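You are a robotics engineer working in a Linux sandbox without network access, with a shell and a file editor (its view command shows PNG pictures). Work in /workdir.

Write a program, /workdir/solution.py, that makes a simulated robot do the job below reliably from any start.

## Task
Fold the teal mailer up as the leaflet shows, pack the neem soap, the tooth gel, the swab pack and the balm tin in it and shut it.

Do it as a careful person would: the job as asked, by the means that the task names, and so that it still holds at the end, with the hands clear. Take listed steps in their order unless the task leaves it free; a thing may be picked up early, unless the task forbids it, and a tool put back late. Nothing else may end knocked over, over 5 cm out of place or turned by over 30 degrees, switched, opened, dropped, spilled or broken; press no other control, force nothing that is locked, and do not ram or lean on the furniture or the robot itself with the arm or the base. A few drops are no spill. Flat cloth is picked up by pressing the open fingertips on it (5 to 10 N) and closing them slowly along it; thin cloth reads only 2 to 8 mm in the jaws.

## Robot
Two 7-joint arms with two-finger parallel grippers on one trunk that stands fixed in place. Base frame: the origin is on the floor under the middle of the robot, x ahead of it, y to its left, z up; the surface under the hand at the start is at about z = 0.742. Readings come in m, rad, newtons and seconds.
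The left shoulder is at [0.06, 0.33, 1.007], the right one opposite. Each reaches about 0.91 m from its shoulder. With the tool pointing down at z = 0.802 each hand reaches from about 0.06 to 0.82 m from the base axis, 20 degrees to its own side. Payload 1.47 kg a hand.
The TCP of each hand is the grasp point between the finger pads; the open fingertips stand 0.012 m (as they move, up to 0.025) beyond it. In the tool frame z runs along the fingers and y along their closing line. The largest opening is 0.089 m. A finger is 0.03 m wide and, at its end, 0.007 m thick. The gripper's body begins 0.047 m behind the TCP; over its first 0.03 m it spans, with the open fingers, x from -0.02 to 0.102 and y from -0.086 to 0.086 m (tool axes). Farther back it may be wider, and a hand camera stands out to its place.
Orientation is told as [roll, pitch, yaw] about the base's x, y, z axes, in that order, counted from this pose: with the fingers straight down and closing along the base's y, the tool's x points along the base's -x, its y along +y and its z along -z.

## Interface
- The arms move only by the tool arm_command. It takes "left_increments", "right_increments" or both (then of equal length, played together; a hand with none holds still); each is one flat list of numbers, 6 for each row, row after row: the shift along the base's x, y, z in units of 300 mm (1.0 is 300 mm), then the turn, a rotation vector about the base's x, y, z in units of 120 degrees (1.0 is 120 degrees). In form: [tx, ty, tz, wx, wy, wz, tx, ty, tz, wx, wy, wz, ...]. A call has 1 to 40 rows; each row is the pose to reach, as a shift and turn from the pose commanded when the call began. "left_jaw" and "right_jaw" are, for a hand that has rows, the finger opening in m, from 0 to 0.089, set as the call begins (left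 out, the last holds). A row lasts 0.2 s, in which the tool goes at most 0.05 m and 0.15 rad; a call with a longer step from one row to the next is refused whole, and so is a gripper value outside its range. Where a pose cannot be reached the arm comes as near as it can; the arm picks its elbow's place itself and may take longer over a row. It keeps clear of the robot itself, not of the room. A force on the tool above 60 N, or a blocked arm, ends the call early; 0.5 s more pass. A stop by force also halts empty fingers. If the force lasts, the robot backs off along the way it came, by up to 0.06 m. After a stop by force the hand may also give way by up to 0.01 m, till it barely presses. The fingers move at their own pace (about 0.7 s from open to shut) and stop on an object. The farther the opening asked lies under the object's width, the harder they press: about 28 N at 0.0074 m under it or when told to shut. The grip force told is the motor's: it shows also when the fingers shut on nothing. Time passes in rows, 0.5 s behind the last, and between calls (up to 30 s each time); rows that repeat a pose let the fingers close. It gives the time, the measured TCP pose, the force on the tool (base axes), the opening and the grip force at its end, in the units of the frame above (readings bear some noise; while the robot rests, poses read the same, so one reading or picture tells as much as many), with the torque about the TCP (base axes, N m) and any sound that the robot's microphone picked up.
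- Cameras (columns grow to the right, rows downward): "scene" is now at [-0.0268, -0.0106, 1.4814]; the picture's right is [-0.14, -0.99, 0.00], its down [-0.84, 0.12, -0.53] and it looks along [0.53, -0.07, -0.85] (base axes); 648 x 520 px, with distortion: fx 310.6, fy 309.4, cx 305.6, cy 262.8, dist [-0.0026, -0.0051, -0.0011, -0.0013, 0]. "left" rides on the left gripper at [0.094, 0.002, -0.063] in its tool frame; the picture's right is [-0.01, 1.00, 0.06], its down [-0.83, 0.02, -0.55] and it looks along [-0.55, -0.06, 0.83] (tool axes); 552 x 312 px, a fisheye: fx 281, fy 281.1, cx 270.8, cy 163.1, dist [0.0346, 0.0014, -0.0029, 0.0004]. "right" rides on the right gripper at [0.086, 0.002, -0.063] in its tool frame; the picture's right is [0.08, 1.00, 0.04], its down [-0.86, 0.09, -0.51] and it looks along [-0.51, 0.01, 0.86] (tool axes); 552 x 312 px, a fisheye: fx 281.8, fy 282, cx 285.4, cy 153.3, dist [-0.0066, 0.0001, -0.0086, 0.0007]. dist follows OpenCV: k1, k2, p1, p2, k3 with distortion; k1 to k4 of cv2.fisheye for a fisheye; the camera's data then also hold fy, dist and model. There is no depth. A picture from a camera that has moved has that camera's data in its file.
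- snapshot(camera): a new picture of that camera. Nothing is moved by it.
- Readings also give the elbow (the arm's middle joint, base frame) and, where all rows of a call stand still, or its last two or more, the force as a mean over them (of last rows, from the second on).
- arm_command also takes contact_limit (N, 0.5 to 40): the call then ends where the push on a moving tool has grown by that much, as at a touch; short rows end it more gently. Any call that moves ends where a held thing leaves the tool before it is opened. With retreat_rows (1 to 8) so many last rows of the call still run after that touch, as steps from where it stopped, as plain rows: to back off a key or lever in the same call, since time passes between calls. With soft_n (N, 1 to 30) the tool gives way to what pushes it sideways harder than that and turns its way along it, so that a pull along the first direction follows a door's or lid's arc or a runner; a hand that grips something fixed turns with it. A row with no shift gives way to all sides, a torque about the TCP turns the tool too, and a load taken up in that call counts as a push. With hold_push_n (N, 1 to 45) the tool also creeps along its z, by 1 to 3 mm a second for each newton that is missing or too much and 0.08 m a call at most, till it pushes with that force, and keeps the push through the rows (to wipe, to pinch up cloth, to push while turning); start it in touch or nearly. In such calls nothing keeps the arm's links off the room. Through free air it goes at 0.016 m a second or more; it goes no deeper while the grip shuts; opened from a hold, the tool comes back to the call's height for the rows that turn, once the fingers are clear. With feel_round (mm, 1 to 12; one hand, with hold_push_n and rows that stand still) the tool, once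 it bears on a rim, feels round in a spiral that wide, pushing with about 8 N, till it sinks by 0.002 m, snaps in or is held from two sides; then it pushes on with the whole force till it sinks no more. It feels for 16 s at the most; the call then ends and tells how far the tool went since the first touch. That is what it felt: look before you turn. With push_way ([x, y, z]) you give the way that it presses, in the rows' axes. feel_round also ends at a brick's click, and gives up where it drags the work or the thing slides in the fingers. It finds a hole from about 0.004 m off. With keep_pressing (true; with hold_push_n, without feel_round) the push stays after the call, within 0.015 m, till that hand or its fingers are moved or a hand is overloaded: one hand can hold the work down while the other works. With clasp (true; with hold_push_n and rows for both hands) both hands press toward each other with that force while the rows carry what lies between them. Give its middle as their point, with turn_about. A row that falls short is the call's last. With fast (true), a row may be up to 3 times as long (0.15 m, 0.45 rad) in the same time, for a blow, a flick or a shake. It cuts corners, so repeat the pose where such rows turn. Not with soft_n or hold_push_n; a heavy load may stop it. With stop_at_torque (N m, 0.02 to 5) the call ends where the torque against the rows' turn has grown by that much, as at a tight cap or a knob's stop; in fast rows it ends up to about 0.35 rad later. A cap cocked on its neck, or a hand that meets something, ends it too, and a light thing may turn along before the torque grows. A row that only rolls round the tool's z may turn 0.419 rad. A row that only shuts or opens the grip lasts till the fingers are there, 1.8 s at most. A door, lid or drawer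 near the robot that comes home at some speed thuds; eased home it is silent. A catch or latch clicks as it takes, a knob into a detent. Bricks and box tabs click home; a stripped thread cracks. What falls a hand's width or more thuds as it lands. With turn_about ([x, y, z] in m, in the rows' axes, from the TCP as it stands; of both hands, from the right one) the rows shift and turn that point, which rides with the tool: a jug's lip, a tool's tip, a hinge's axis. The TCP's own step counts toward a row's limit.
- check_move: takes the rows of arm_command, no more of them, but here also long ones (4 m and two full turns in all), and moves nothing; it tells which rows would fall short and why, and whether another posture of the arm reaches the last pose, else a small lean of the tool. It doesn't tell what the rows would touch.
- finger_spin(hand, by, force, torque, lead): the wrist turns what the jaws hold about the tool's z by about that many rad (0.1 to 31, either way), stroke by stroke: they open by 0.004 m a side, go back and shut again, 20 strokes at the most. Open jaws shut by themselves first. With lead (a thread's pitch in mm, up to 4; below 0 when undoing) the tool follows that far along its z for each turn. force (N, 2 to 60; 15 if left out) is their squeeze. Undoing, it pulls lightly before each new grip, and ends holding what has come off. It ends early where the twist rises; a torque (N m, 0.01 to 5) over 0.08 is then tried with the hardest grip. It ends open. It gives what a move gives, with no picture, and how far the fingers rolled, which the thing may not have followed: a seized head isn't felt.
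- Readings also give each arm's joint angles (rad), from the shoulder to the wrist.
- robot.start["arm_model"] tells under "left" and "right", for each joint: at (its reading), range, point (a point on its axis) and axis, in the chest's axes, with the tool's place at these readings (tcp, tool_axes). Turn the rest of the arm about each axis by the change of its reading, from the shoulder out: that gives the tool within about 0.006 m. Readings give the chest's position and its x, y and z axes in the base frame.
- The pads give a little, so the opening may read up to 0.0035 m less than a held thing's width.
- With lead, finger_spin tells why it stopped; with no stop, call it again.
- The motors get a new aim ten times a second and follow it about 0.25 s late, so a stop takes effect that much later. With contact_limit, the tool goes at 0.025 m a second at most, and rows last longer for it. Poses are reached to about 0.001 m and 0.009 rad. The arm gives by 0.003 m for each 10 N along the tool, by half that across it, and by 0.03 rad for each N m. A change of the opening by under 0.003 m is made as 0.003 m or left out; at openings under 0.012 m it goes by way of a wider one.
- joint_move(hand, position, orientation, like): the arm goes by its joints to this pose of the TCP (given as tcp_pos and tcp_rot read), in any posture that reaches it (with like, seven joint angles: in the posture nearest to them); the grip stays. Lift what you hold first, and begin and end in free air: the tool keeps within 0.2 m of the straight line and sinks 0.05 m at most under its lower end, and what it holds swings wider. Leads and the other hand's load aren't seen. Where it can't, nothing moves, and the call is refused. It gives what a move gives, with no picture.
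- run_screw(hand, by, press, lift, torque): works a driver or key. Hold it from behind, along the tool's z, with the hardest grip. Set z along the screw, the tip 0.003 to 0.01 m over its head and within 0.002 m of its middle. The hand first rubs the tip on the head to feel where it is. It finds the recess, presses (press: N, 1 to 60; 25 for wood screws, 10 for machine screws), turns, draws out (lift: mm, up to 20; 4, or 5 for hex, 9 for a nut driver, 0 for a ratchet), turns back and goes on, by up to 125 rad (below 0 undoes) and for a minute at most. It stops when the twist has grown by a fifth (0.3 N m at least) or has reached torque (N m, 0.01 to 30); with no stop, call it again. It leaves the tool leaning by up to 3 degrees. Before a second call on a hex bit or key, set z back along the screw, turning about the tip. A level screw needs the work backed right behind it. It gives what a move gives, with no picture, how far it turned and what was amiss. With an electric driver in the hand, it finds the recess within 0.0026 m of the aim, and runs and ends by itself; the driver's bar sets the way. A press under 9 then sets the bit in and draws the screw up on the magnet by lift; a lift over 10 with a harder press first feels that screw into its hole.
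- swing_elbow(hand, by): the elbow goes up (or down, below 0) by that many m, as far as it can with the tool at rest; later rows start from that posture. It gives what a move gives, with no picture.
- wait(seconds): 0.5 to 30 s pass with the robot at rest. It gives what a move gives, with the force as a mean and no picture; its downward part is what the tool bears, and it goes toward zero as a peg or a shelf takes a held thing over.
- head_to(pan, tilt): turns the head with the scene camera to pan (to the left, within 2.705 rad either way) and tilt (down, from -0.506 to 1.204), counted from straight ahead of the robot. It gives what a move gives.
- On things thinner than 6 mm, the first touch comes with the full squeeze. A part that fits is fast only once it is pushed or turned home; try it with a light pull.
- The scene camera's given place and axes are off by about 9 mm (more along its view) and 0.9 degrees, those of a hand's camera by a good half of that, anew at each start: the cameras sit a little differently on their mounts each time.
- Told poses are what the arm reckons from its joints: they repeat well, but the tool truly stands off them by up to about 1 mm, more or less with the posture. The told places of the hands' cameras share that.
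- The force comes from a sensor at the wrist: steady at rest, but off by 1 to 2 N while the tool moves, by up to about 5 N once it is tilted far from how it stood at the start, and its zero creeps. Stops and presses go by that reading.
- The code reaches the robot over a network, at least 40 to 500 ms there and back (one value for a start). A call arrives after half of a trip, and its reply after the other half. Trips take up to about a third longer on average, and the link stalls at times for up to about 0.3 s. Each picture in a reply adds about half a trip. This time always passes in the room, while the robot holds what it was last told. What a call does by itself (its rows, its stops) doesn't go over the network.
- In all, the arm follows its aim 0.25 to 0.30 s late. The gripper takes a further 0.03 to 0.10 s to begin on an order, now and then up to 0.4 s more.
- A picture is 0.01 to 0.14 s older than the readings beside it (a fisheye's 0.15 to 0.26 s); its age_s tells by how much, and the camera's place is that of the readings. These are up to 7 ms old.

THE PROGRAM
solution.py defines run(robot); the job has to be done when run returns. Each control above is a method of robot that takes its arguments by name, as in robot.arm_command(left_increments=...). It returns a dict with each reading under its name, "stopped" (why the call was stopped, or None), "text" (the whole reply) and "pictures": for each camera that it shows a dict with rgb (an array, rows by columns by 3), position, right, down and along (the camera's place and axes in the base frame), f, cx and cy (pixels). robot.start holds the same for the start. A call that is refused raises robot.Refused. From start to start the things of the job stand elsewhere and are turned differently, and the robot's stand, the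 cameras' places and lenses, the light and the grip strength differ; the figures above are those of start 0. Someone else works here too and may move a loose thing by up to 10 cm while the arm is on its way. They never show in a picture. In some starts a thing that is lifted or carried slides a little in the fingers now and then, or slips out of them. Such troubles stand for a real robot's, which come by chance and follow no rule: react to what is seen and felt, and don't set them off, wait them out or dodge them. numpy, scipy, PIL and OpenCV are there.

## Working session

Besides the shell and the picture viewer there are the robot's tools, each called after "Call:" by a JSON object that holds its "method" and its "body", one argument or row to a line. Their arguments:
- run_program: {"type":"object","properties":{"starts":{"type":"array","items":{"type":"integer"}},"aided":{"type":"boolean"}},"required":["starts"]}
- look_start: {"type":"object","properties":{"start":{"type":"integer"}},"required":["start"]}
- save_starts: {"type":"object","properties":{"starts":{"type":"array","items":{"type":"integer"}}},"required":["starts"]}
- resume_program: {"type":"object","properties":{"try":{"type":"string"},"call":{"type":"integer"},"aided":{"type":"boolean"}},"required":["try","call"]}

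Start 0 reads:
clock: 0.0
left_tcp_pos: [0.4127, 0.209, 1.0371]
left_tcp_rot: [-0.004, 0.0, -0.002]
left_wrist_force: [0.0, 0.0, 0.0]
left_ft_torque: [0.0, 0.0, 0.0]
left_gripper_width: 0.0887
left_grip_force: 0.0
left_joint angles: [1.239, -0.517, -0.731, 2.185, -0.342, 1.367, -2.494]
left_elbow: [0.0569, 0.4459, 1.2811]
right_tcp_pos: [0.4412, -0.1403, 1.0156]
right_tcp_rot: [0.002, -0.002, -0.002]
right_wrist_force: [0.0, 0.0, 0.0]
right_ft_torque: [0.0, 0.0, 0.0]
right_gripper_width: 0.0887
right_grip_force: 0.1
right_joint angles: [1.138, -0.218, -0.62, 2.086, -0.133, 1.234, -2.567]
right_elbow: [0.079, -0.3621, 1.3021]
chest position: [-0.0002, -0.0001, 1.007]
chest axes: [[1.0, 0.0, 0.0], [0.0, 1.0, 0.0], [0.0, 0.0, 1.0]]
head pan, tilt: [-0.14, 1.009]
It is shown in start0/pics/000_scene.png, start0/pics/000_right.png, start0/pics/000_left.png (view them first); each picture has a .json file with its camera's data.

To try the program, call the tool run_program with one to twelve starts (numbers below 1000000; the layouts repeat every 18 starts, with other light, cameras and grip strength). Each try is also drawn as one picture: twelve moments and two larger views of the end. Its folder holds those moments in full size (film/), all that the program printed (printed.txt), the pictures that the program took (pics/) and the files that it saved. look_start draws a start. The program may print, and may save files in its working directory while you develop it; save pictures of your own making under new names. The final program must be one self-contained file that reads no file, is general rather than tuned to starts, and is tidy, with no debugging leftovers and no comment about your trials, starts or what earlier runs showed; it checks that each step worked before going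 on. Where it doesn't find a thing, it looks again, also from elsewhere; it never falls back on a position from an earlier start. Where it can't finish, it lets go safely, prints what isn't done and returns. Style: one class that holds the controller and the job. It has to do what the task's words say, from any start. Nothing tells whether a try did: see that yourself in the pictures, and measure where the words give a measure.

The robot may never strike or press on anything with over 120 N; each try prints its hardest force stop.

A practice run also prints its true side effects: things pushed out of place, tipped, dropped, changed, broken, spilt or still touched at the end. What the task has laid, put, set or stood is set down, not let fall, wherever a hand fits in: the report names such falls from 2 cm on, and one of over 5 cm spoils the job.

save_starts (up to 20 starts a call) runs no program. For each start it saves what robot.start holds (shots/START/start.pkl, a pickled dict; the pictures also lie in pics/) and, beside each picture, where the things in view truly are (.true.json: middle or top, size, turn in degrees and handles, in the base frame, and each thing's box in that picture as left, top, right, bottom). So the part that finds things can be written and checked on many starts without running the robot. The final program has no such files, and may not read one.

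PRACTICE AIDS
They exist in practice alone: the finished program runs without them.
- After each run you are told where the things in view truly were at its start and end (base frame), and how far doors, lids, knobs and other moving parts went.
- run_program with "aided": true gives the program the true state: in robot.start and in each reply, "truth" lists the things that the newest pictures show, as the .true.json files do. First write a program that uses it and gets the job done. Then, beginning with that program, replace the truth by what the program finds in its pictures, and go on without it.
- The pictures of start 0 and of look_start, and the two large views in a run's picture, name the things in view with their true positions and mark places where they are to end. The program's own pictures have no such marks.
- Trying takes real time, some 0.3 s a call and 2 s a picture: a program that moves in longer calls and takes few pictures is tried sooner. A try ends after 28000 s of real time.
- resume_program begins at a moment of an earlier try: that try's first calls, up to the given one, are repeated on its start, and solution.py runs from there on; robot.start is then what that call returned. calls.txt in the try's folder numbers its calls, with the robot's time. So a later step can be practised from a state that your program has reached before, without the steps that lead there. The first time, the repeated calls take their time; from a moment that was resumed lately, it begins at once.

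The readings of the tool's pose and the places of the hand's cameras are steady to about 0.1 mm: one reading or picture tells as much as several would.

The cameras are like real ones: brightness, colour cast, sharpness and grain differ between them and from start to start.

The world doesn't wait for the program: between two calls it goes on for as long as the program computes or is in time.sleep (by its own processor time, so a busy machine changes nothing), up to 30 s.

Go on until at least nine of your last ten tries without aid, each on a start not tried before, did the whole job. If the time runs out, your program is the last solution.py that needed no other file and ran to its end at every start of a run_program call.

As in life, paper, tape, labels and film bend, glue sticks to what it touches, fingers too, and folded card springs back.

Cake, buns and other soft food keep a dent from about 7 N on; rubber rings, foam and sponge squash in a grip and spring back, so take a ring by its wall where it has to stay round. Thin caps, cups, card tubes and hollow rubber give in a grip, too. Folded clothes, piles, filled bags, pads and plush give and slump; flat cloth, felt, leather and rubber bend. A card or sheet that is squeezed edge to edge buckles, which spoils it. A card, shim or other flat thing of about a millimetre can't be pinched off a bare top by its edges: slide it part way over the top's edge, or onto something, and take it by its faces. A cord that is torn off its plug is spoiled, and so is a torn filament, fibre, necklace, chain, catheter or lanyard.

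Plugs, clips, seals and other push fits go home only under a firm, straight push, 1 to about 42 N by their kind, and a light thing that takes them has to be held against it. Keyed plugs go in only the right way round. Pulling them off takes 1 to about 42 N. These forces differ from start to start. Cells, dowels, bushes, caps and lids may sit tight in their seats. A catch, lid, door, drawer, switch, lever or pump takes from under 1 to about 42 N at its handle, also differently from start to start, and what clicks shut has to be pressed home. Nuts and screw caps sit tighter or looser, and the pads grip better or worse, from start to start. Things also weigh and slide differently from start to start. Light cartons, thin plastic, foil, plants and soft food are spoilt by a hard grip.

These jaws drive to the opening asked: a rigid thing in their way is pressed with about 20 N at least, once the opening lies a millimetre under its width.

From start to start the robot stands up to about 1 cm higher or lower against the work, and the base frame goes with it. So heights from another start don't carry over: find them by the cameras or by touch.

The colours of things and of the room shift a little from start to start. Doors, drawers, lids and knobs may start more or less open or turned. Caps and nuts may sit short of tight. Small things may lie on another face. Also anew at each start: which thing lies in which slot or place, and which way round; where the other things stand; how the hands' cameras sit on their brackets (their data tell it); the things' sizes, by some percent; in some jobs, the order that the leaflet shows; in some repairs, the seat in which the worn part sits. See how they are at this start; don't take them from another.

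```bash
cd /workdir && ls -laR . | head -50 && for f in start0/pics/*.json; do echo $f; cat $f; echo; done; nproc; free -g; python3 -V; pip list 2>/dev/null
```

```text
.:
total 16
drwxr-xr-x  4 agent agent 4096 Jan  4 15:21 .
drwxr-xr-x 22 root  root  4096 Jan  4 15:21 ..
drwxr-xr-x  2 agent agent 4096 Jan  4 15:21 pics
drwxr-xr-x  3 agent agent 4096 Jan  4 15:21 start0

./pics:
total 8
drwxr-xr-x 2 agent agent 4096 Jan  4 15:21 .
drwxr-xr-x 4 agent agent 4096 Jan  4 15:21 ..

./start0:
total 12
drwxr-xr-x 3 agent agent 4096 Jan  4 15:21 .
drwxr-xr-x 4 agent agent 4096 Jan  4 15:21 ..
drwxr-xr-x 2 agent agent 4096 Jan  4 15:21 pics

./start0/pics:
total 976
drwxr-xr-x 2 agent agent   4096 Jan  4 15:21 .
drwxr-xr-x 3 agent agent   4096 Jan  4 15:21 ..
-rw-r--r-- 1 agent agent    271 Jan  1  1970 000_left.json
-rw-r--r-- 1 agent agent 233293 Jan  1  1970 000_left.png
-rw-r--r-- 1 agent agent    276 Jan  1  1970 000_right.json
-rw-r--r-- 1 agent agent 240040 Jan  1  1970 000_right.png
-rw-r--r-- 1 agent agent    280 Jan  1  1970 000_scene.json
-rw-r--r-- 1 agent agent 499729 Jan  1  1970 000_scene.png
start0/pics/000_left.json
{"position": [0.318, 0.2119, 1.0998], "right": [0.0147, 0.998, -0.0617], "down": [0.833, 0.0219, 0.5529], "along": [0.5531, -0.0594, -0.831], "f": 281.0, "cx": 270.8, "cy": 163.1, "fy": 281.1, "dist": [0.0346, 0.0014, -0.0029, 0.0004], "model": "fisheye", "age_s": 0.168}
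start0/pics/000_right.json
{"position": [0.3545, -0.1375, 1.0785], "right": [-0.0817, 0.9959, -0.0374], "down": [0.8545, 0.0893, 0.5117], "along": [0.513, 0.0097, -0.8583], "f": 281.8, "cx": 285.4, "cy": 153.3, "fy": 282.0, "dist": [-0.0066, 0.0001, -0.0086, 0.0007], "model": "fisheye", "age_s": 0.206}
start0/pics/000_scene.json
{"position": [-0.0268, -0.0106, 1.4814], "right": [-0.14, -0.9901, 0.0], "down": [-0.8376, 0.1185, -0.5333], "along": [0.5281, -0.0747, -0.8459], "f": 310.6, "cx": 305.6, "cy": 262.8, "fy": 309.4, "dist": [-0.0026, -0.0051, -0.0011, -0.0013, 0], "model": "radial", "age_s": 0.046}
2
               total        used        free      shared  buff/cache   available
Mem:               3           0           3           0           0           3
Swap:              0           0           0
Python 3.13.15
```

View /workdir/start0/pics/000_scene.png

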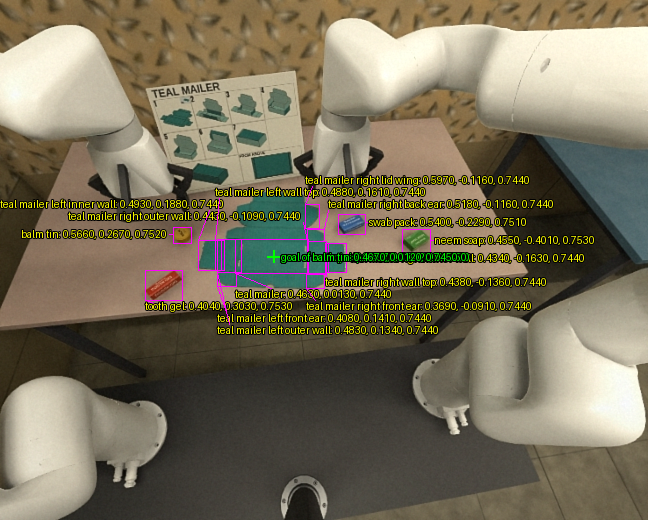

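View /workdir/start0/pics/000_right.png

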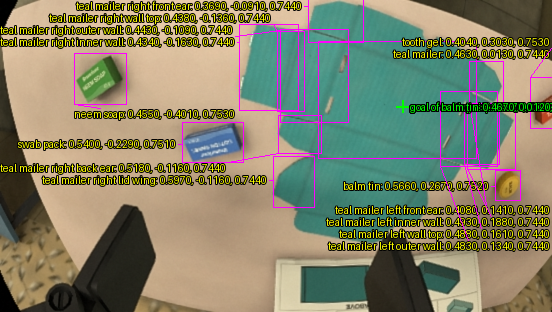

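View /workdir/start0/pics/000_left.png

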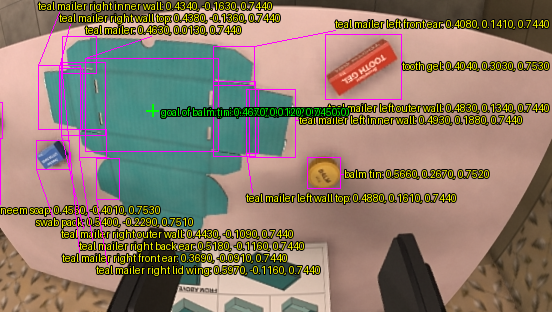

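Call:
{"method": "save_starts", "body": {
  "starts": [0,1,2,3,4,5,6,7,8,9,10,11,12,13,14,15,16,17]
}}

```text
shots/0: start.pkl, pics/000_scene.true.json, pics/000_right.true.json, pics/000_left.true.json
shots/1: start.pkl, pics/000_scene.true.json, pics/000_right.true.json, pics/000_left.true.json
shots/2: start.pkl, pics/000_scene.true.json, pics/000_right.true.json, pics/000_left.true.json
shots/3: start.pkl, pics/000_scene.true.json, pics/000_right.true.json, pics/000_left.true.json
shots/4: start.pkl, pics/000_scene.true.json, pics/000_right.true.json, pics/000_left.true.json
shots/5: start.pkl, pics/000_scene.true.json, pics/000_right.true.json, pics/000_left.true.json
shots/6: start.pkl, pics/000_scene.true.json, pics/000_right.true.json, pics/000_left.true.json
shots/7: start.pkl, pics/000_scene.true.json, pics/000_right.true.json, pics/000_left.true.json
shots/8: start.pkl, pics/000_scene.true.json, pics/000_right.true.json, pics/000_left.true.json
shots/9: start.pkl, pics/000_scene.true.json, pics/000_right.true.json, pics/000_left.true.json
shots/10: start.pkl, pics/000_scene.true.json, pics/000_right.true.json, pics/000_left.true.json
shots/11: start.pkl, pics/000_scene.true.json, pics/000_right.true.json, pics/000_left.true.json
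shots/12: start.pkl, pics/000_scene.true.json, pics/000_right.true.json, pics/000_left.true.json
shots/13: start.pkl, pics/000_scene.true.json, pics/000_right.true.json, pics/000_left.true.json
shots/14: start.pkl, pics/000_scene.true.json, pics/000_right.true.json, pics/000_left.true.json
shots/15: start.pkl, pics/000_scene.true.json, pics/000_right.true.json, pics/000_left.true.json
shots/16: start.pkl, pics/000_scene.true.json, pics/000_right.true.json, pics/000_left.true.json
shots/17: start.pkl, pics/000_scene.true.json, pics/000_right.true.json, pics/000_left.true.json
```

```bash
cd /workdir && ls shots/0 shots/0/pics; cat shots/0/pics/000_scene.true.json; python3 -c "
import pickle,numpy as np
s=pickle.load(open('shots/0/start.pkl','rb'))
for k,v in s.items():
    if k=='pictures':
        for c,p in v.items(): print(c,{a:(b if a!='rgb' else b.shape) for a,b in p.items()})
    else: print(k,v)
import cv2,scipy;print(cv2.__version__,scipy.__version__,np.__version__)
"; python3 -c "import matplotlib"; python3 -c "import mujoco"; which gcc
```

```text
shots/0:
pics
start.pkl

shots/0/pics:
000_left.json
000_left.png
000_left.true.json
000_right.json
000_right.png
000_right.true.json
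000_scene.json
000_scene.png
000_scene.true.json
{"time_s": 0.0, "things": [{"name": "teal mailer", "centre": [0.463, 0.013, 0.744], "size": [0.196, 0.105, 0.003], "yaw": -100.0, "tilt": 0, "foot_top_z": [0.742, 0.745], "box": [235, 239, 308, 273]}, {"name": "neem soap", "centre": [0.455, -0.401, 0.753], "size": [0.064, 0.04, 0.021], "yaw": 117.0, "tilt": 0, "foot_top_z": [0.742, 0.764], "box": [402, 229, 430, 252]}, {"name": "teal mailer inside", "top": [0.467, 0.012, 0.745], "size": [0.152, 0.078], "yaw": -100.0}, {"name": "tooth gel", "centre": [0.404, 0.303, 0.753], "size": [0.087, 0.026, 0.021], "yaw": -53.0, "tilt": 0, "foot_top_z": [0.742, 0.764], "box": [145, 270, 182, 300]}, {"name": "swab pack", "centre": [0.54, -0.229, 0.751], "size": [0.073, 0.034, 0.017], "yaw": -70.0, "tilt": 0, "foot_top_z": [0.742, 0.76], "box": [338, 214, 365, 234]}, {"name": "balm tin", "centre": [0.566, 0.267, 0.752], "size": [0.049, 0.049, 0.019], "yaw": 33.0, "tilt": 0, "foot_top_z": [0.742, 0.761], "box": [173, 227, 191, 243]}, {"name": "teal mailer right wall top", "centre": [0.438, -0.136, 0.744], "moves": "turns", "axis": [-0.99, 0.17, 0.0], "pivot": [0.439, -0.133, 0.744], "now": 0.0, "shut_open": [90.0, 0.0], "box": [325, 243, 328, 272]}, {"name": "teal mailer right inner wall", "centre": [0.434, -0.163, 0.744], "handles": [[0.431, -0.179, 0.744]], "moves": "turns", "axis": [-0.99, 0.17, 0.0], "pivot": [0.438, -0.139, 0.744], "now": 0.0, "shut_open": [90.0, 0.0], "box": [328, 243, 346, 272]}, {"name": "teal mailer right outer wall", "centre": [0.443, -0.109, 0.744], "moves": "turns", "axis": [-0.99, 0.17, 0.0], "pivot": [0.447, -0.084, 0.744], "now": 0.0, "shut_open": [90.0, 0.0], "box": [307, 241, 326, 274]}, {"name": "teal mailer right back ear", "centre": [0.518, -0.116, 0.744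], "handles": [[0.511, -0.133, 0.744]], "moves": "turns", "axis": [-0.99, 0.17, 0.0], "pivot": [0.524, -0.094, 0.744], "now": 0.0, "shut_open": [90.0, 0.0], "box": [307, 229, 324, 241]}, {"name": "teal mailer right front ear", "centre": [0.369, -0.091, 0.744], "handles": [[0.37, -0.109, 0.744]], "moves": "turns", "axis": [-0.99, 0.17, 0.0], "pivot": [0.371, -0.068, 0.744], "now": -0.0, "shut_open": [90.0, 0.0], "box": [306, 273, 324, 288]}, {"name": "teal mailer left front ear", "centre": [0.408, 0.141, 0.744], "handles": [[0.415, 0.158, 0.744]], "moves": "turns", "axis": [0.99, -0.17, 0.0], "pivot": [0.402, 0.119, 0.744], "now": -0.0, "shut_open": [90.0, 0.0], "box": [217, 272, 236, 286]}, {"name": "teal mailer left inner wall", "centre": [0.493, 0.188, 0.744], "handles": [[0.495, 0.204, 0.744]], "moves": "turns", "axis": [0.99, -0.17, 0.0], "pivot": [0.489, 0.165, 0.744], "now": 0.0, "shut_open": [90.0, 0.0], "box": [198, 240, 221, 270]}, {"name": "teal mailer left wall top", "centre": [0.488, 0.161, 0.744], "moves": "turns", "axis": [0.99, -0.17, 0.0], "pivot": [0.487, 0.158, 0.744], "now": 0.0, "shut_open": [90.0, 0.0], "box": [215, 240, 224, 270]}, {"name": "teal mailer left outer wall", "centre": [0.483, 0.134, 0.744], "moves": "turns", "axis": [0.99, -0.17, 0.0], "pivot": [0.479, 0.11, 0.744], "now": 0.0, "shut_open": [90.0, 0.0], "box": [217, 239, 241, 272]}, {"name": "teal mailer right lid wing", "centre": [0.597, -0.116, 0.744], "handles": [[0.606, -0.132, 0.744]], "moves": "turns", "axis": [-0.99, 0.17, 0.0], "pivot": [0.597, -0.098, 0.744], "now": 0.0, "shut_open": [90.0, 0.0], "box": [305, 204, 319, 228]}]}stopped None
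text clock: 0.0
left_tcp_pos: [0.4127, 0.209, 1.0371]
left_tcp_rot: [-0.004, 0.0, -0.002]
left_wrist_force: [0.0, 0.0, 0.0]
left_ft_torque: [0.0, 0.0, 0.0]
left_gripper_width: 0.0887
left_grip_force: 0.0
left_joint angles: [1.239, -0.517, -0.731, 2.185, -0.342, 1.367, -2.494]
left_elbow: [0.0569, 0.4459, 1.2811]
right_tcp_pos: [0.4412, -0.1403, 1.0156]
right_tcp_rot: [0.002, -0.002, -0.002]
right_wrist_force: [0.0, 0.0, 0.0]
right_ft_torque: [0.0, 0.0, 0.0]
right_gripper_width: 0.0887
right_grip_force: 0.1
right_joint angles: [1.138, -0.218, -0.62, 2.086, -0.133, 1.234, -2.567]
right_elbow: [0.079, -0.3621, 1.3021]
chest position: [-0.0002, -0.0001, 1.007]
chest axes: [[1.0, 0.0, 0.0], [0.0, 1.0, 0.0], [0.0, 0.0, 1.0]]
head pan, tilt: [-0.14, 1.009]
clock 0.0
left_tcp_pos [0.4127, 0.209, 1.0371]
left_tcp_rot [-0.004, 0.0, -0.002]
left_wrist_force [0.0, 0.0, 0.0]
left_ft_torque [0.0, 0.0, 0.0]
left_gripper_width 0.0887
left_grip_force 0.0
left_joint angles [1.239, -0.517, -0.731, 2.185, -0.342, 1.367, -2.494]
left_elbow [0.0569, 0.4459, 1.2811]
right_tcp_pos [0.4412, -0.1403, 1.0156]
right_tcp_rot [0.002, -0.002, -0.002]
right_wrist_force [0.0, 0.0, 0.0]
right_ft_torque [0.0, 0.0, 0.0]
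right_gripper_width 0.0887
right_grip_force 0.1
right_joint angles [1.138, -0.218, -0.62, 2.086, -0.133, 1.234, -2.567]
right_elbow [0.079, -0.3621, 1.3021]
chest position [-0.0002, -0.0001, 1.007]
chest axes [[1.0, 0.0, 0.0], [0.0, 1.0, 0.0], [0.0, 0.0, 1.0]]
head pan, tilt [-0.14, 1.009]
scene {'position': array([-0.0268, -0.0106,  1.4814]), 'right': array([-0.14  , -0.9901,  0.    ]), 'down': array([-0.8376,  0.1185, -0.5333]), 'along': array([ 0.5281, -0.0747, -0.8459]), 'f': 310.6, 'cx': 305.6, 'cy': 262.8, 'fy': 309.4, 'dist': array([-0.0026, -0.0051, -0.0011, -0.0013,  0.    ]), 'model': 'radial', 'age_s': 0.046, 'rgb': (520, 648, 3)}
right {'position': array([ 0.3545, -0.1375,  1.0785]), 'right': array([-0.0817,  0.9959, -0.0374]), 'down': array([0.8545, 0.0893, 0.5117]), 'along': array([ 0.513 ,  0.0097, -0.8583]), 'f': 281.8, 'cx': 285.4, 'cy': 153.3, 'fy': 282.0, 'dist': array([-0.0066,  0.0001, -0.0086,  0.0007]), 'model': 'fisheye', 'age_s': 0.206, 'rgb': (312, 552, 3)}
left {'position': array([0.318 , 0.2119, 1.0998]), 'right': array([ 0.0147,  0.998 , -0.0617]), 'down': array([0.833 , 0.0219, 0.5529]), 'along': array([ 0.5531, -0.0594, -0.831 ]), 'f': 281.0, 'cx': 270.8, 'cy': 163.1, 'fy': 281.1, 'dist': array([ 0.0346,  0.0014, -0.0029,  0.0004]), 'model': 'fisheye', 'age_s': 0.168, 'rgb': (312, 552, 3)}
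arm_model {'left': {'at': [1.23918, -0.51697, -0.73129, 2.18533, -0.34174, 1.36694, -2.49495], 'range': [[-3.05433, 3.05433], [-2.02458, 2.05949], [-3.05433, 3.05433], [-0.05236, 3.15905], [-3.05433, 3.05433], [-1.65806, 3.10669], [-3.05433, 3.05433]], 'point': [[0.06, 0.33, 0.0], [0.06, 0.33, 0.0], [0.0128, 0.4669, 0.2547], [0.0571, 0.4462, 0.274], [0.3519, 0.2556, 0.2768], [0.3519, 0.2556, 0.2768], [0.4126, 0.2094, 0.1799]], 'axis': [[0.0, 0.0, -1.0], [0.9455, 0.3256, 0.0], [0.1609, -0.4673, -0.8693], [0.5147, 0.7913, -0.3301], [-0.7809, 0.5916, 0.2007], [0.6036, 0.7973, -0.0019], [-0.0003, 0.0026, 1.0]], 'slides': [False, False, False, False, False, False, False], 'tcp': [0.4126, 0.2091, 0.0301], 'tool_axes': [[-1.0, 0.0013, -0.0003], [0.0013, 1.0, -0.0026], [0.0003, -0.0026, -1.0]]}, 'right': {'at': [1.13743, -0.21764, -0.61959, 2.08654, -0.13212, 1.2343, -2.56703], 'range': [[-3.05433, 3.05433], [-2.02458, 2.05949], [-3.05433, 3.05433], [-0.05236, 3.15905], [-3.05433, 3.05433], [-1.65806, 3.10669], [-3.05433, 3.05433]], 'point': [[0.06, -0.33, 0.0], [0.06, -0.33, 0.0], [0.0334, -0.3874, 0.2861], [0.0786, -0.3624, 0.2953], [0.3772, -0.1819, 0.2553], [0.3772, -0.1819, 0.2553], [0.4412, -0.1406, 0.1585]], 'axis': [[0.0, 0.0, 1.0], [-0.9076, 0.4199, 0.0], [-0.0907, -0.196, 0.9764], [-0.5008, 0.8565, 0.1254], [0.7936, 0.5121, -0.3286], [-0.5419, 0.8404, 0.001], [0.0009, 0.0018, -1.0]], 'slides': [False, False, False, False, False, False, False], 'tcp': [0.4413, -0.1403, 0.0087], 'tool_axes': [[-1.0, 0.0019, -0.0009], [0.0019, 1.0, 0.0018], [0.0009, 0.0018, -1.0]]}}
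4.12.0 1.16.1 2.3.5Traceback (most recent call last):
  File "<string>", line 1, in <module>
    import matplotlib
ModuleNotFoundError: No module named 'matplotlib'
which: no gcc in (/usr/local/sbin:/usr/local/bin:/usr/sbin:/usr/bin:/sbin:/bin)
```

View /workdir/shots/0/pics/000_scene.png

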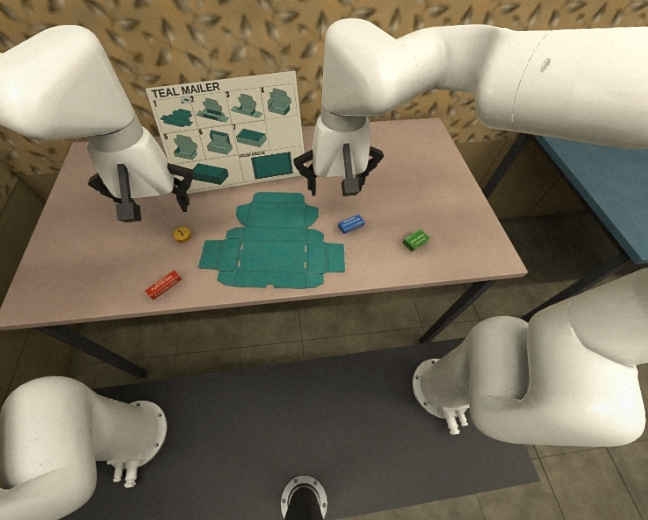

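```bash
cd /workdir && mkdir -p tmp && python3 -c "
import cv2,numpy as np
ims=[cv2.imread(f'shots/{i}/pics/000_scene.png')[40:360,20:600] for i in range(18)]
for i,im in enumerate(ims): 
    im=im.copy(); cv2.putText(im,str(i),(5,30),0,1,(0,0,255),2); ims[i]=im
for k in range(2):
    m=np.vstack([np.hstack(ims[k*9+r*3:k*9+r*3+3]) for r in range(3)])
    cv2.imwrite(f'tmp/m{k}.png',m)
"
python3 - <<'E'
import json
for i in range(18):
    d={}
    for c in ['scene','left','right']:
        for t in json.load(open(f'/workdir/shots/{i}/pics/000_{c}.true.json'))['things']:
            d[t['name']]=t
    print(i)
    for n,t in d.items():
        if 'moves' not in t: print('   ',n,t.get('centre',t.get('top')),t['size'],t['yaw'],t.get('tilt'),t.get('foot_top_z'))
    print('   ',[n[12:] for n in d if 'moves' in d[n]])
E
```

```text
0
    teal mailer [0.463, 0.013, 0.744] [0.196, 0.105, 0.003] -100.0 0 [0.742, 0.745]
    neem soap [0.455, -0.401, 0.753] [0.064, 0.04, 0.021] 117.0 0 [0.742, 0.764]
    teal mailer inside [0.467, 0.012, 0.745] [0.152, 0.078] -100.0 None None
    tooth gel [0.404, 0.303, 0.753] [0.087, 0.026, 0.021] -53.0 0 [0.742, 0.764]
    swab pack [0.54, -0.229, 0.751] [0.073, 0.034, 0.017] -70.0 0 [0.742, 0.76]
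    balm tin [0.566, 0.267, 0.752] [0.049, 0.049, 0.019] 33.0 0 [0.742, 0.761]
    ['right wall top', 'right inner wall', 'right outer wall', 'right back ear', 'right front ear', 'left front ear', 'left inner wall', 'left wall top', 'left outer wall', 'right lid wing']
1
    teal mailer [0.515, -0.083, 0.744] [0.196, 0.105, 0.003] -96.0 0 [0.743, 0.746]
    neem soap [0.551, 0.312, 0.753] [0.073, 0.045, 0.02] 13.0 0 [0.743, 0.763]
    teal mailer inside [0.519, -0.083, 0.746] [0.152, 0.078] -96.0 None None
    tooth gel [0.624, -0.301, 0.754] [0.086, 0.025, 0.021] -57.0 0 [0.743, 0.764]
    swab pack [0.529, -0.41, 0.752] [0.072, 0.034, 0.018] -88.0 0 [0.743, 0.76]
    balm tin [0.682, 0.104, 0.752] [0.047, 0.047, 0.017] -160.0 0 [0.743, 0.76]
    ['right inner wall', 'right wall top', 'right front ear', 'right outer wall', 'right back ear', 'left front ear', 'front wall', 'left wall top', 'left outer wall', 'left inner wall']
2
    teal mailer [0.529, 0.01, 0.75] [0.196, 0.105, 0.003] -106.0 0 [0.749, 0.752]
    neem soap [0.625, 0.394, 0.759] [0.066, 0.041, 0.02] 14.0 0 [0.749, 0.769]
    teal mailer inside [0.532, 0.008, 0.752] [0.152, 0.078] -106.0 None None
    tooth gel [0.676, -0.256, 0.759] [0.095, 0.028, 0.02] 121.0 0 [0.749, 0.769]
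    swab pack [0.662, 0.295, 0.758] [0.071, 0.034, 0.019] 154.0 0 [0.749, 0.768]
    balm tin [0.746, -0.18, 0.758] [0.046, 0.046, 0.019] -5.0 0 [0.749, 0.768]
    ['left front ear', 'left wall top', 'left outer wall', 'left inner wall', 'front wall', 'left back ear', 'back wall', 'right front ear', 'right outer wall', 'left lid wing']
3
    teal mailer [0.452, 0.055, 0.734] [0.196, 0.105, 0.003] -78.0 0 [0.733, 0.736]
    neem soap [0.404, -0.347, 0.742] [0.07, 0.044, 0.019] 142.0 0 [0.733, 0.752]
    teal mailer inside [0.456, 0.056, 0.736] [0.152, 0.078] -78.0 None None
    tooth gel [0.389, -0.229, 0.743] [0.089, 0.026, 0.02] 40.0 0 [0.733, 0.753]
    swab pack [0.589, 0.31, 0.742] [0.082, 0.039, 0.018] -95.0 0 [0.733, 0.751]
    balm tin [0.431, 0.344, 0.742] [0.048, 0.048, 0.019] 116.0 0 [0.733, 0.752]
    ['left inner wall', 'left wall top', 'left back ear', 'left outer wall', 'left lid wing', 'left front ear', 'right inner wall', 'right wall top', 'right front ear', 'right outer wall']
4
    teal mailer [0.47, 0.182, 0.736] [0.196, 0.105, 0.003] -113.0 0 [0.735, 0.738]
    neem soap [0.35, 0.383, 0.744] [0.066, 0.041, 0.019] 89.0 0 [0.735, 0.754]
    teal mailer inside [0.474, 0.181, 0.738] [0.152, 0.078] -113.0 None None
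    tooth gel [0.529, 0.421, 0.745] [0.1, 0.029, 0.019] -54.0 0 [0.735, 0.754]
    swab pack [0.599, -0.207, 0.744] [0.077, 0.037, 0.019] -73.0 0 [0.735, 0.754]
    balm tin [0.551, -0.117, 0.744] [0.048, 0.048, 0.019] -9.0 0 [0.735, 0.754]
    ['right back ear', 'right lid wing', 'left inner wall', 'right inner wall', 'left wall top', 'right wall top', 'right outer wall', 'left outer wall', 'left front ear', 'lid']
5
    teal mailer [0.532, 0.162, 0.747] [0.196, 0.105, 0.003] 99.0 0 [0.745, 0.748]
    neem soap [0.429, 0.418, 0.755] [0.069, 0.043, 0.02] -14.0 0 [0.745, 0.765]
    teal mailer inside [0.528, 0.161, 0.748] [0.152, 0.078] 99.0 None None
    tooth gel [0.574, -0.222, 0.754] [0.094, 0.028, 0.019] 90.0 0 [0.745, 0.764]
    swab pack [0.556, 0.424, 0.755] [0.079, 0.038, 0.019] 175.0 0 [0.745, 0.764]
    balm tin [0.459, -0.089, 0.754] [0.05, 0.05, 0.019] 12.0 0 [0.745, 0.764]
    ['left back ear', 'left lid wing', 'left inner wall', 'left wall top', 'left outer wall', 'right lid wing', 'right back ear', 'back wall', 'lid', 'left front ear']
6
    teal mailer [0.462, 0.136, 0.746] [0.196, 0.105, 0.003] 169.0 0 [0.744, 0.747]
    neem soap [0.602, 0.314, 0.754] [0.064, 0.039, 0.02] -34.0 0 [0.744, 0.764]
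    teal mailer inside [0.461, 0.132, 0.747] [0.152, 0.078] 169.0 None None
    tooth gel [0.405, 0.323, 0.755] [0.09, 0.026, 0.021] 139.0 0 [0.744, 0.765]
    swab pack [0.516, -0.207, 0.754] [0.073, 0.035, 0.019] 153.0 0 [0.744, 0.763]
    balm tin [0.351, -0.258, 0.753] [0.047, 0.047, 0.018] -73.0 0 [0.744, 0.762]
    ['tuck flap', 'right front ear', 'lid', 'front wall', 'left lid wing', 'right outer wall', 'right wall top', 'right inner wall', 'back wall', 'right lid wing']
7
    teal mailer [0.523, 0.037, 0.749] [0.196, 0.105, 0.003] -119.0 0 [0.747, 0.75]
    neem soap [0.715, 0.269, 0.757] [0.066, 0.041, 0.02] 110.0 0 [0.747, 0.767]
    teal mailer inside [0.527, 0.035, 0.75] [0.152, 0.078] -119.0 None None
    tooth gel [0.549, 0.265, 0.757] [0.087, 0.026, 0.019] 90.0 0 [0.747, 0.766]
    swab pack [0.467, -0.315, 0.757] [0.077, 0.037, 0.018] 147.0 0 [0.747, 0.766]
    balm tin [0.661, -0.312, 0.757] [0.05, 0.05, 0.019] 76.0 0 [0.747, 0.767]
    ['right inner wall', 'right wall top', 'right outer wall', 'right back ear', 'right front ear', 'right lid wing', 'back wall', 'front wall', 'lid', 'left front ear']
8
    teal mailer [0.424, -0.01, 0.748] [0.196, 0.105, 0.003] -100.0 0 [0.746, 0.749]
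    neem soap [0.438, 0.278, 0.756] [0.07, 0.043, 0.02] 152.0 0 [0.746, 0.767]
    teal mailer inside [0.428, -0.011, 0.749] [0.152, 0.078] -100.0 None None
    tooth gel [0.451, -0.266, 0.756] [0.092, 0.027, 0.021] -178.0 0 [0.746, 0.767]
    swab pack [0.518, 0.429, 0.755] [0.079, 0.038, 0.018] 98.0 0 [0.746, 0.764]
    balm tin [0.615, -0.248, 0.755] [0.045, 0.045, 0.018] -75.0 0 [0.746, 0.764]
    ['right inner wall', 'right wall top', 'right outer wall', 'right back ear', 'right front ear', 'right lid wing', 'left inner wall', 'left wall top', 'left outer wall', 'left front ear']
9
    teal mailer [0.522, -0.137, 0.746] [0.196, 0.105, 0.003] -70.0 0 [0.744, 0.747]
    neem soap [0.527, 0.197, 0.755] [0.067, 0.041, 0.02] -113.0 0 [0.744, 0.765]
    teal mailer inside [0.526, -0.136, 0.747] [0.152, 0.078] -70.0 None None
    tooth gel [0.425, -0.309, 0.754] [0.093, 0.027, 0.019] 147.0 0 [0.744, 0.763]
    swab pack [0.48, 0.288, 0.754] [0.07, 0.033, 0.019] 142.0 0 [0.744, 0.764]
    balm tin [0.476, -0.411, 0.753] [0.048, 0.048, 0.018] 56.0 0 [0.744, 0.762]
    ['left inner wall', 'left wall top', 'left outer wall', 'left back ear', 'left front ear', 'left lid wing', 'right front ear', 'front wall', 'back wall', 'lid']
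10
    teal mailer [0.495, -0.023, 0.742] [0.196, 0.105, 0.003] -108.0 0 [0.741, 0.744]
    neem soap [0.632, 0.183, 0.75] [0.063, 0.039, 0.019] 157.0 0 [0.741, 0.76]
    teal mailer inside [0.499, -0.025, 0.744] [0.152, 0.078] -108.0 None None
    tooth gel [0.448, -0.344, 0.752] [0.094, 0.028, 0.022] 131.0 0 [0.741, 0.762]
    swab pack [0.538, -0.39, 0.75] [0.079, 0.037, 0.018] -88.0 0 [0.741, 0.759]
    balm tin [0.464, 0.22, 0.75] [0.047, 0.047, 0.019] 68.0 0 [0.741, 0.76]
    ['left inner wall', 'left front ear', 'left wall top', 'left outer wall', 'left back ear', 'front wall', 'right inner wall', 'left lid wing', 'right wall top', 'back wall']
11
    teal mailer [0.612, 0.01, 0.746] [0.196, 0.105, 0.003] 114.0 0 [0.744, 0.747]
    neem soap [0.496, 0.353, 0.754] [0.069, 0.042, 0.019] 29.0 0 [0.744, 0.764]
    teal mailer inside [0.609, 0.009, 0.747] [0.152, 0.078] 114.0 None None
    tooth gel [0.605, 0.283, 0.754] [0.086, 0.025, 0.02] 81.0 0 [0.744, 0.764]
    swab pack [0.683, -0.278, 0.753] [0.08, 0.038, 0.017] 5.0 0 [0.744, 0.761]
    balm tin [0.51, -0.364, 0.753] [0.045, 0.045, 0.017] -120.0 0 [0.744, 0.761]
    ['left lid wing', 'left back ear', 'tuck flap', 'lid', 'left inner wall', 'left wall top', 'back wall', 'left outer wall', 'right lid wing', 'right back ear']
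12
    teal mailer [0.55, 0.161, 0.733] [0.196, 0.105, 0.003] 116.0 0 [0.731, 0.734]
    neem soap [0.695, -0.256, 0.742] [0.066, 0.041, 0.02] 142.0 0 [0.731, 0.752]
    teal mailer inside [0.546, 0.159, 0.734] [0.152, 0.078] 116.0 None None
    tooth gel [0.731, 0.343, 0.741] [0.097, 0.028, 0.02] 76.0 0 [0.731, 0.751]
    swab pack [0.578, -0.114, 0.74] [0.071, 0.034, 0.017] 166.0 0 [0.731, 0.748]
    balm tin [0.543, 0.393, 0.741] [0.052, 0.052, 0.018] -124.0 0 [0.731, 0.75]
    ['right outer wall', 'right wall top', 'right back ear', 'right inner wall', 'right front ear', 'right lid wing', 'back wall', 'front wall', 'lid', 'tuck flap']
13
    teal mailer [0.48, -0.024, 0.735] [0.196, 0.105, 0.003] -108.0 0 [0.733, 0.736]
    neem soap [0.618, -0.244, 0.743] [0.064, 0.04, 0.02] 148.0 0 [0.733, 0.753]
    teal mailer inside [0.484, -0.026, 0.736] [0.152, 0.078] -108.0 None None
    tooth gel [0.555, -0.364, 0.743] [0.091, 0.027, 0.019] -101.0 0 [0.733, 0.752]
    swab pack [0.497, 0.342, 0.742] [0.073, 0.035, 0.017] -28.0 0 [0.733, 0.751]
    balm tin [0.385, 0.348, 0.743] [0.046, 0.046, 0.019] -64.0 0 [0.733, 0.752]
    ['right inner wall', 'right wall top', 'right outer wall', 'right back ear', 'right front ear', 'right lid wing', 'back wall', 'left front ear', 'front wall', 'lid']
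14
    teal mailer [0.453, -0.065, 0.732] [0.196, 0.105, 0.003] -63.0 0 [0.731, 0.734]
    neem soap [0.355, -0.4, 0.741] [0.068, 0.042, 0.021] -89.0 0 [0.731, 0.752]
    teal mailer inside [0.457, -0.063, 0.734] [0.152, 0.078] -63.0 None None
    tooth gel [0.536, 0.314, 0.741] [0.092, 0.027, 0.021] -144.0 0 [0.731, 0.752]
    swab pack [0.545, -0.289, 0.74] [0.074, 0.035, 0.019] 166.0 0 [0.731, 0.75]
    balm tin [0.349, 0.164, 0.739] [0.047, 0.047, 0.018] 13.0 0 [0.731, 0.748]
    ['left back ear', 'right front ear', 'left inner wall', 'left wall top', 'left outer wall', 'left lid wing', 'right outer wall', 'right wall top', 'front wall', 'right inner wall']
15
    teal mailer [0.469, -0.039, 0.742] [0.196, 0.105, 0.003] 88.0 0 [0.74, 0.743]
    neem soap [0.455, 0.294, 0.75] [0.067, 0.041, 0.019] -30.0 0 [0.74, 0.759]
    teal mailer inside [0.465, -0.039, 0.743] [0.152, 0.078] 88.0 None None
    tooth gel [0.391, -0.293, 0.75] [0.098, 0.029, 0.019] -124.0 0 [0.74, 0.759]
    swab pack [0.336, -0.252, 0.749] [0.071, 0.034, 0.017] 68.0 0 [0.74, 0.757]
    balm tin [0.501, 0.23, 0.749] [0.051, 0.051, 0.017] 120.0 0 [0.74, 0.757]
    ['left wall top', 'left inner wall', 'left back ear', 'left outer wall', 'left lid wing', 'left front ear', 'back wall', 'right back ear', 'lid', 'right lid wing']
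16
    teal mailer [0.57, 0.069, 0.735] [0.196, 0.105, 0.003] -100.0 0 [0.734, 0.737]
    neem soap [0.456, 0.369, 0.743] [0.065, 0.04, 0.019] 65.0 0 [0.734, 0.753]
    teal mailer inside [0.574, 0.068, 0.737] [0.152, 0.078] -100.0 None None
    tooth gel [0.424, 0.23, 0.744] [0.094, 0.028, 0.02] -103.0 0 [0.734, 0.754]
    swab pack [0.59, -0.329, 0.743] [0.077, 0.036, 0.019] -176.0 0 [0.734, 0.753]
    balm tin [0.573, -0.268, 0.743] [0.045, 0.045, 0.018] -89.0 0 [0.734, 0.752]
    ['left front ear', 'front wall', 'right front ear', 'right inner wall', 'left outer wall', 'right wall top', 'left wall top', 'right outer wall', 'left inner wall', 'left back ear']
17
    teal mailer [0.644, -0.086, 0.74] [0.196, 0.105, 0.003] 128.0 0 [0.738, 0.741]
    neem soap [0.653, 0.184, 0.747] [0.069, 0.043, 0.019] -1.0 0 [0.738, 0.757]
    teal mailer inside [0.64, -0.088, 0.741] [0.152, 0.078] 128.0 None None
    tooth gel [0.514, 0.241, 0.748] [0.095, 0.028, 0.019] 102.0 0 [0.738, 0.757]
    swab pack [0.555, -0.335, 0.747] [0.077, 0.036, 0.018] 150.0 0 [0.738, 0.756]
    balm tin [0.396, -0.44, 0.747] [0.05, 0.05, 0.017] 50.0 0 [0.738, 0.755]
    ['right inner wall', 'right wall top', 'tuck flap', 'right outer wall', 'right back ear', 'lid', 'right front ear', 'left lid wing', 'right lid wing', 'back wall']
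```

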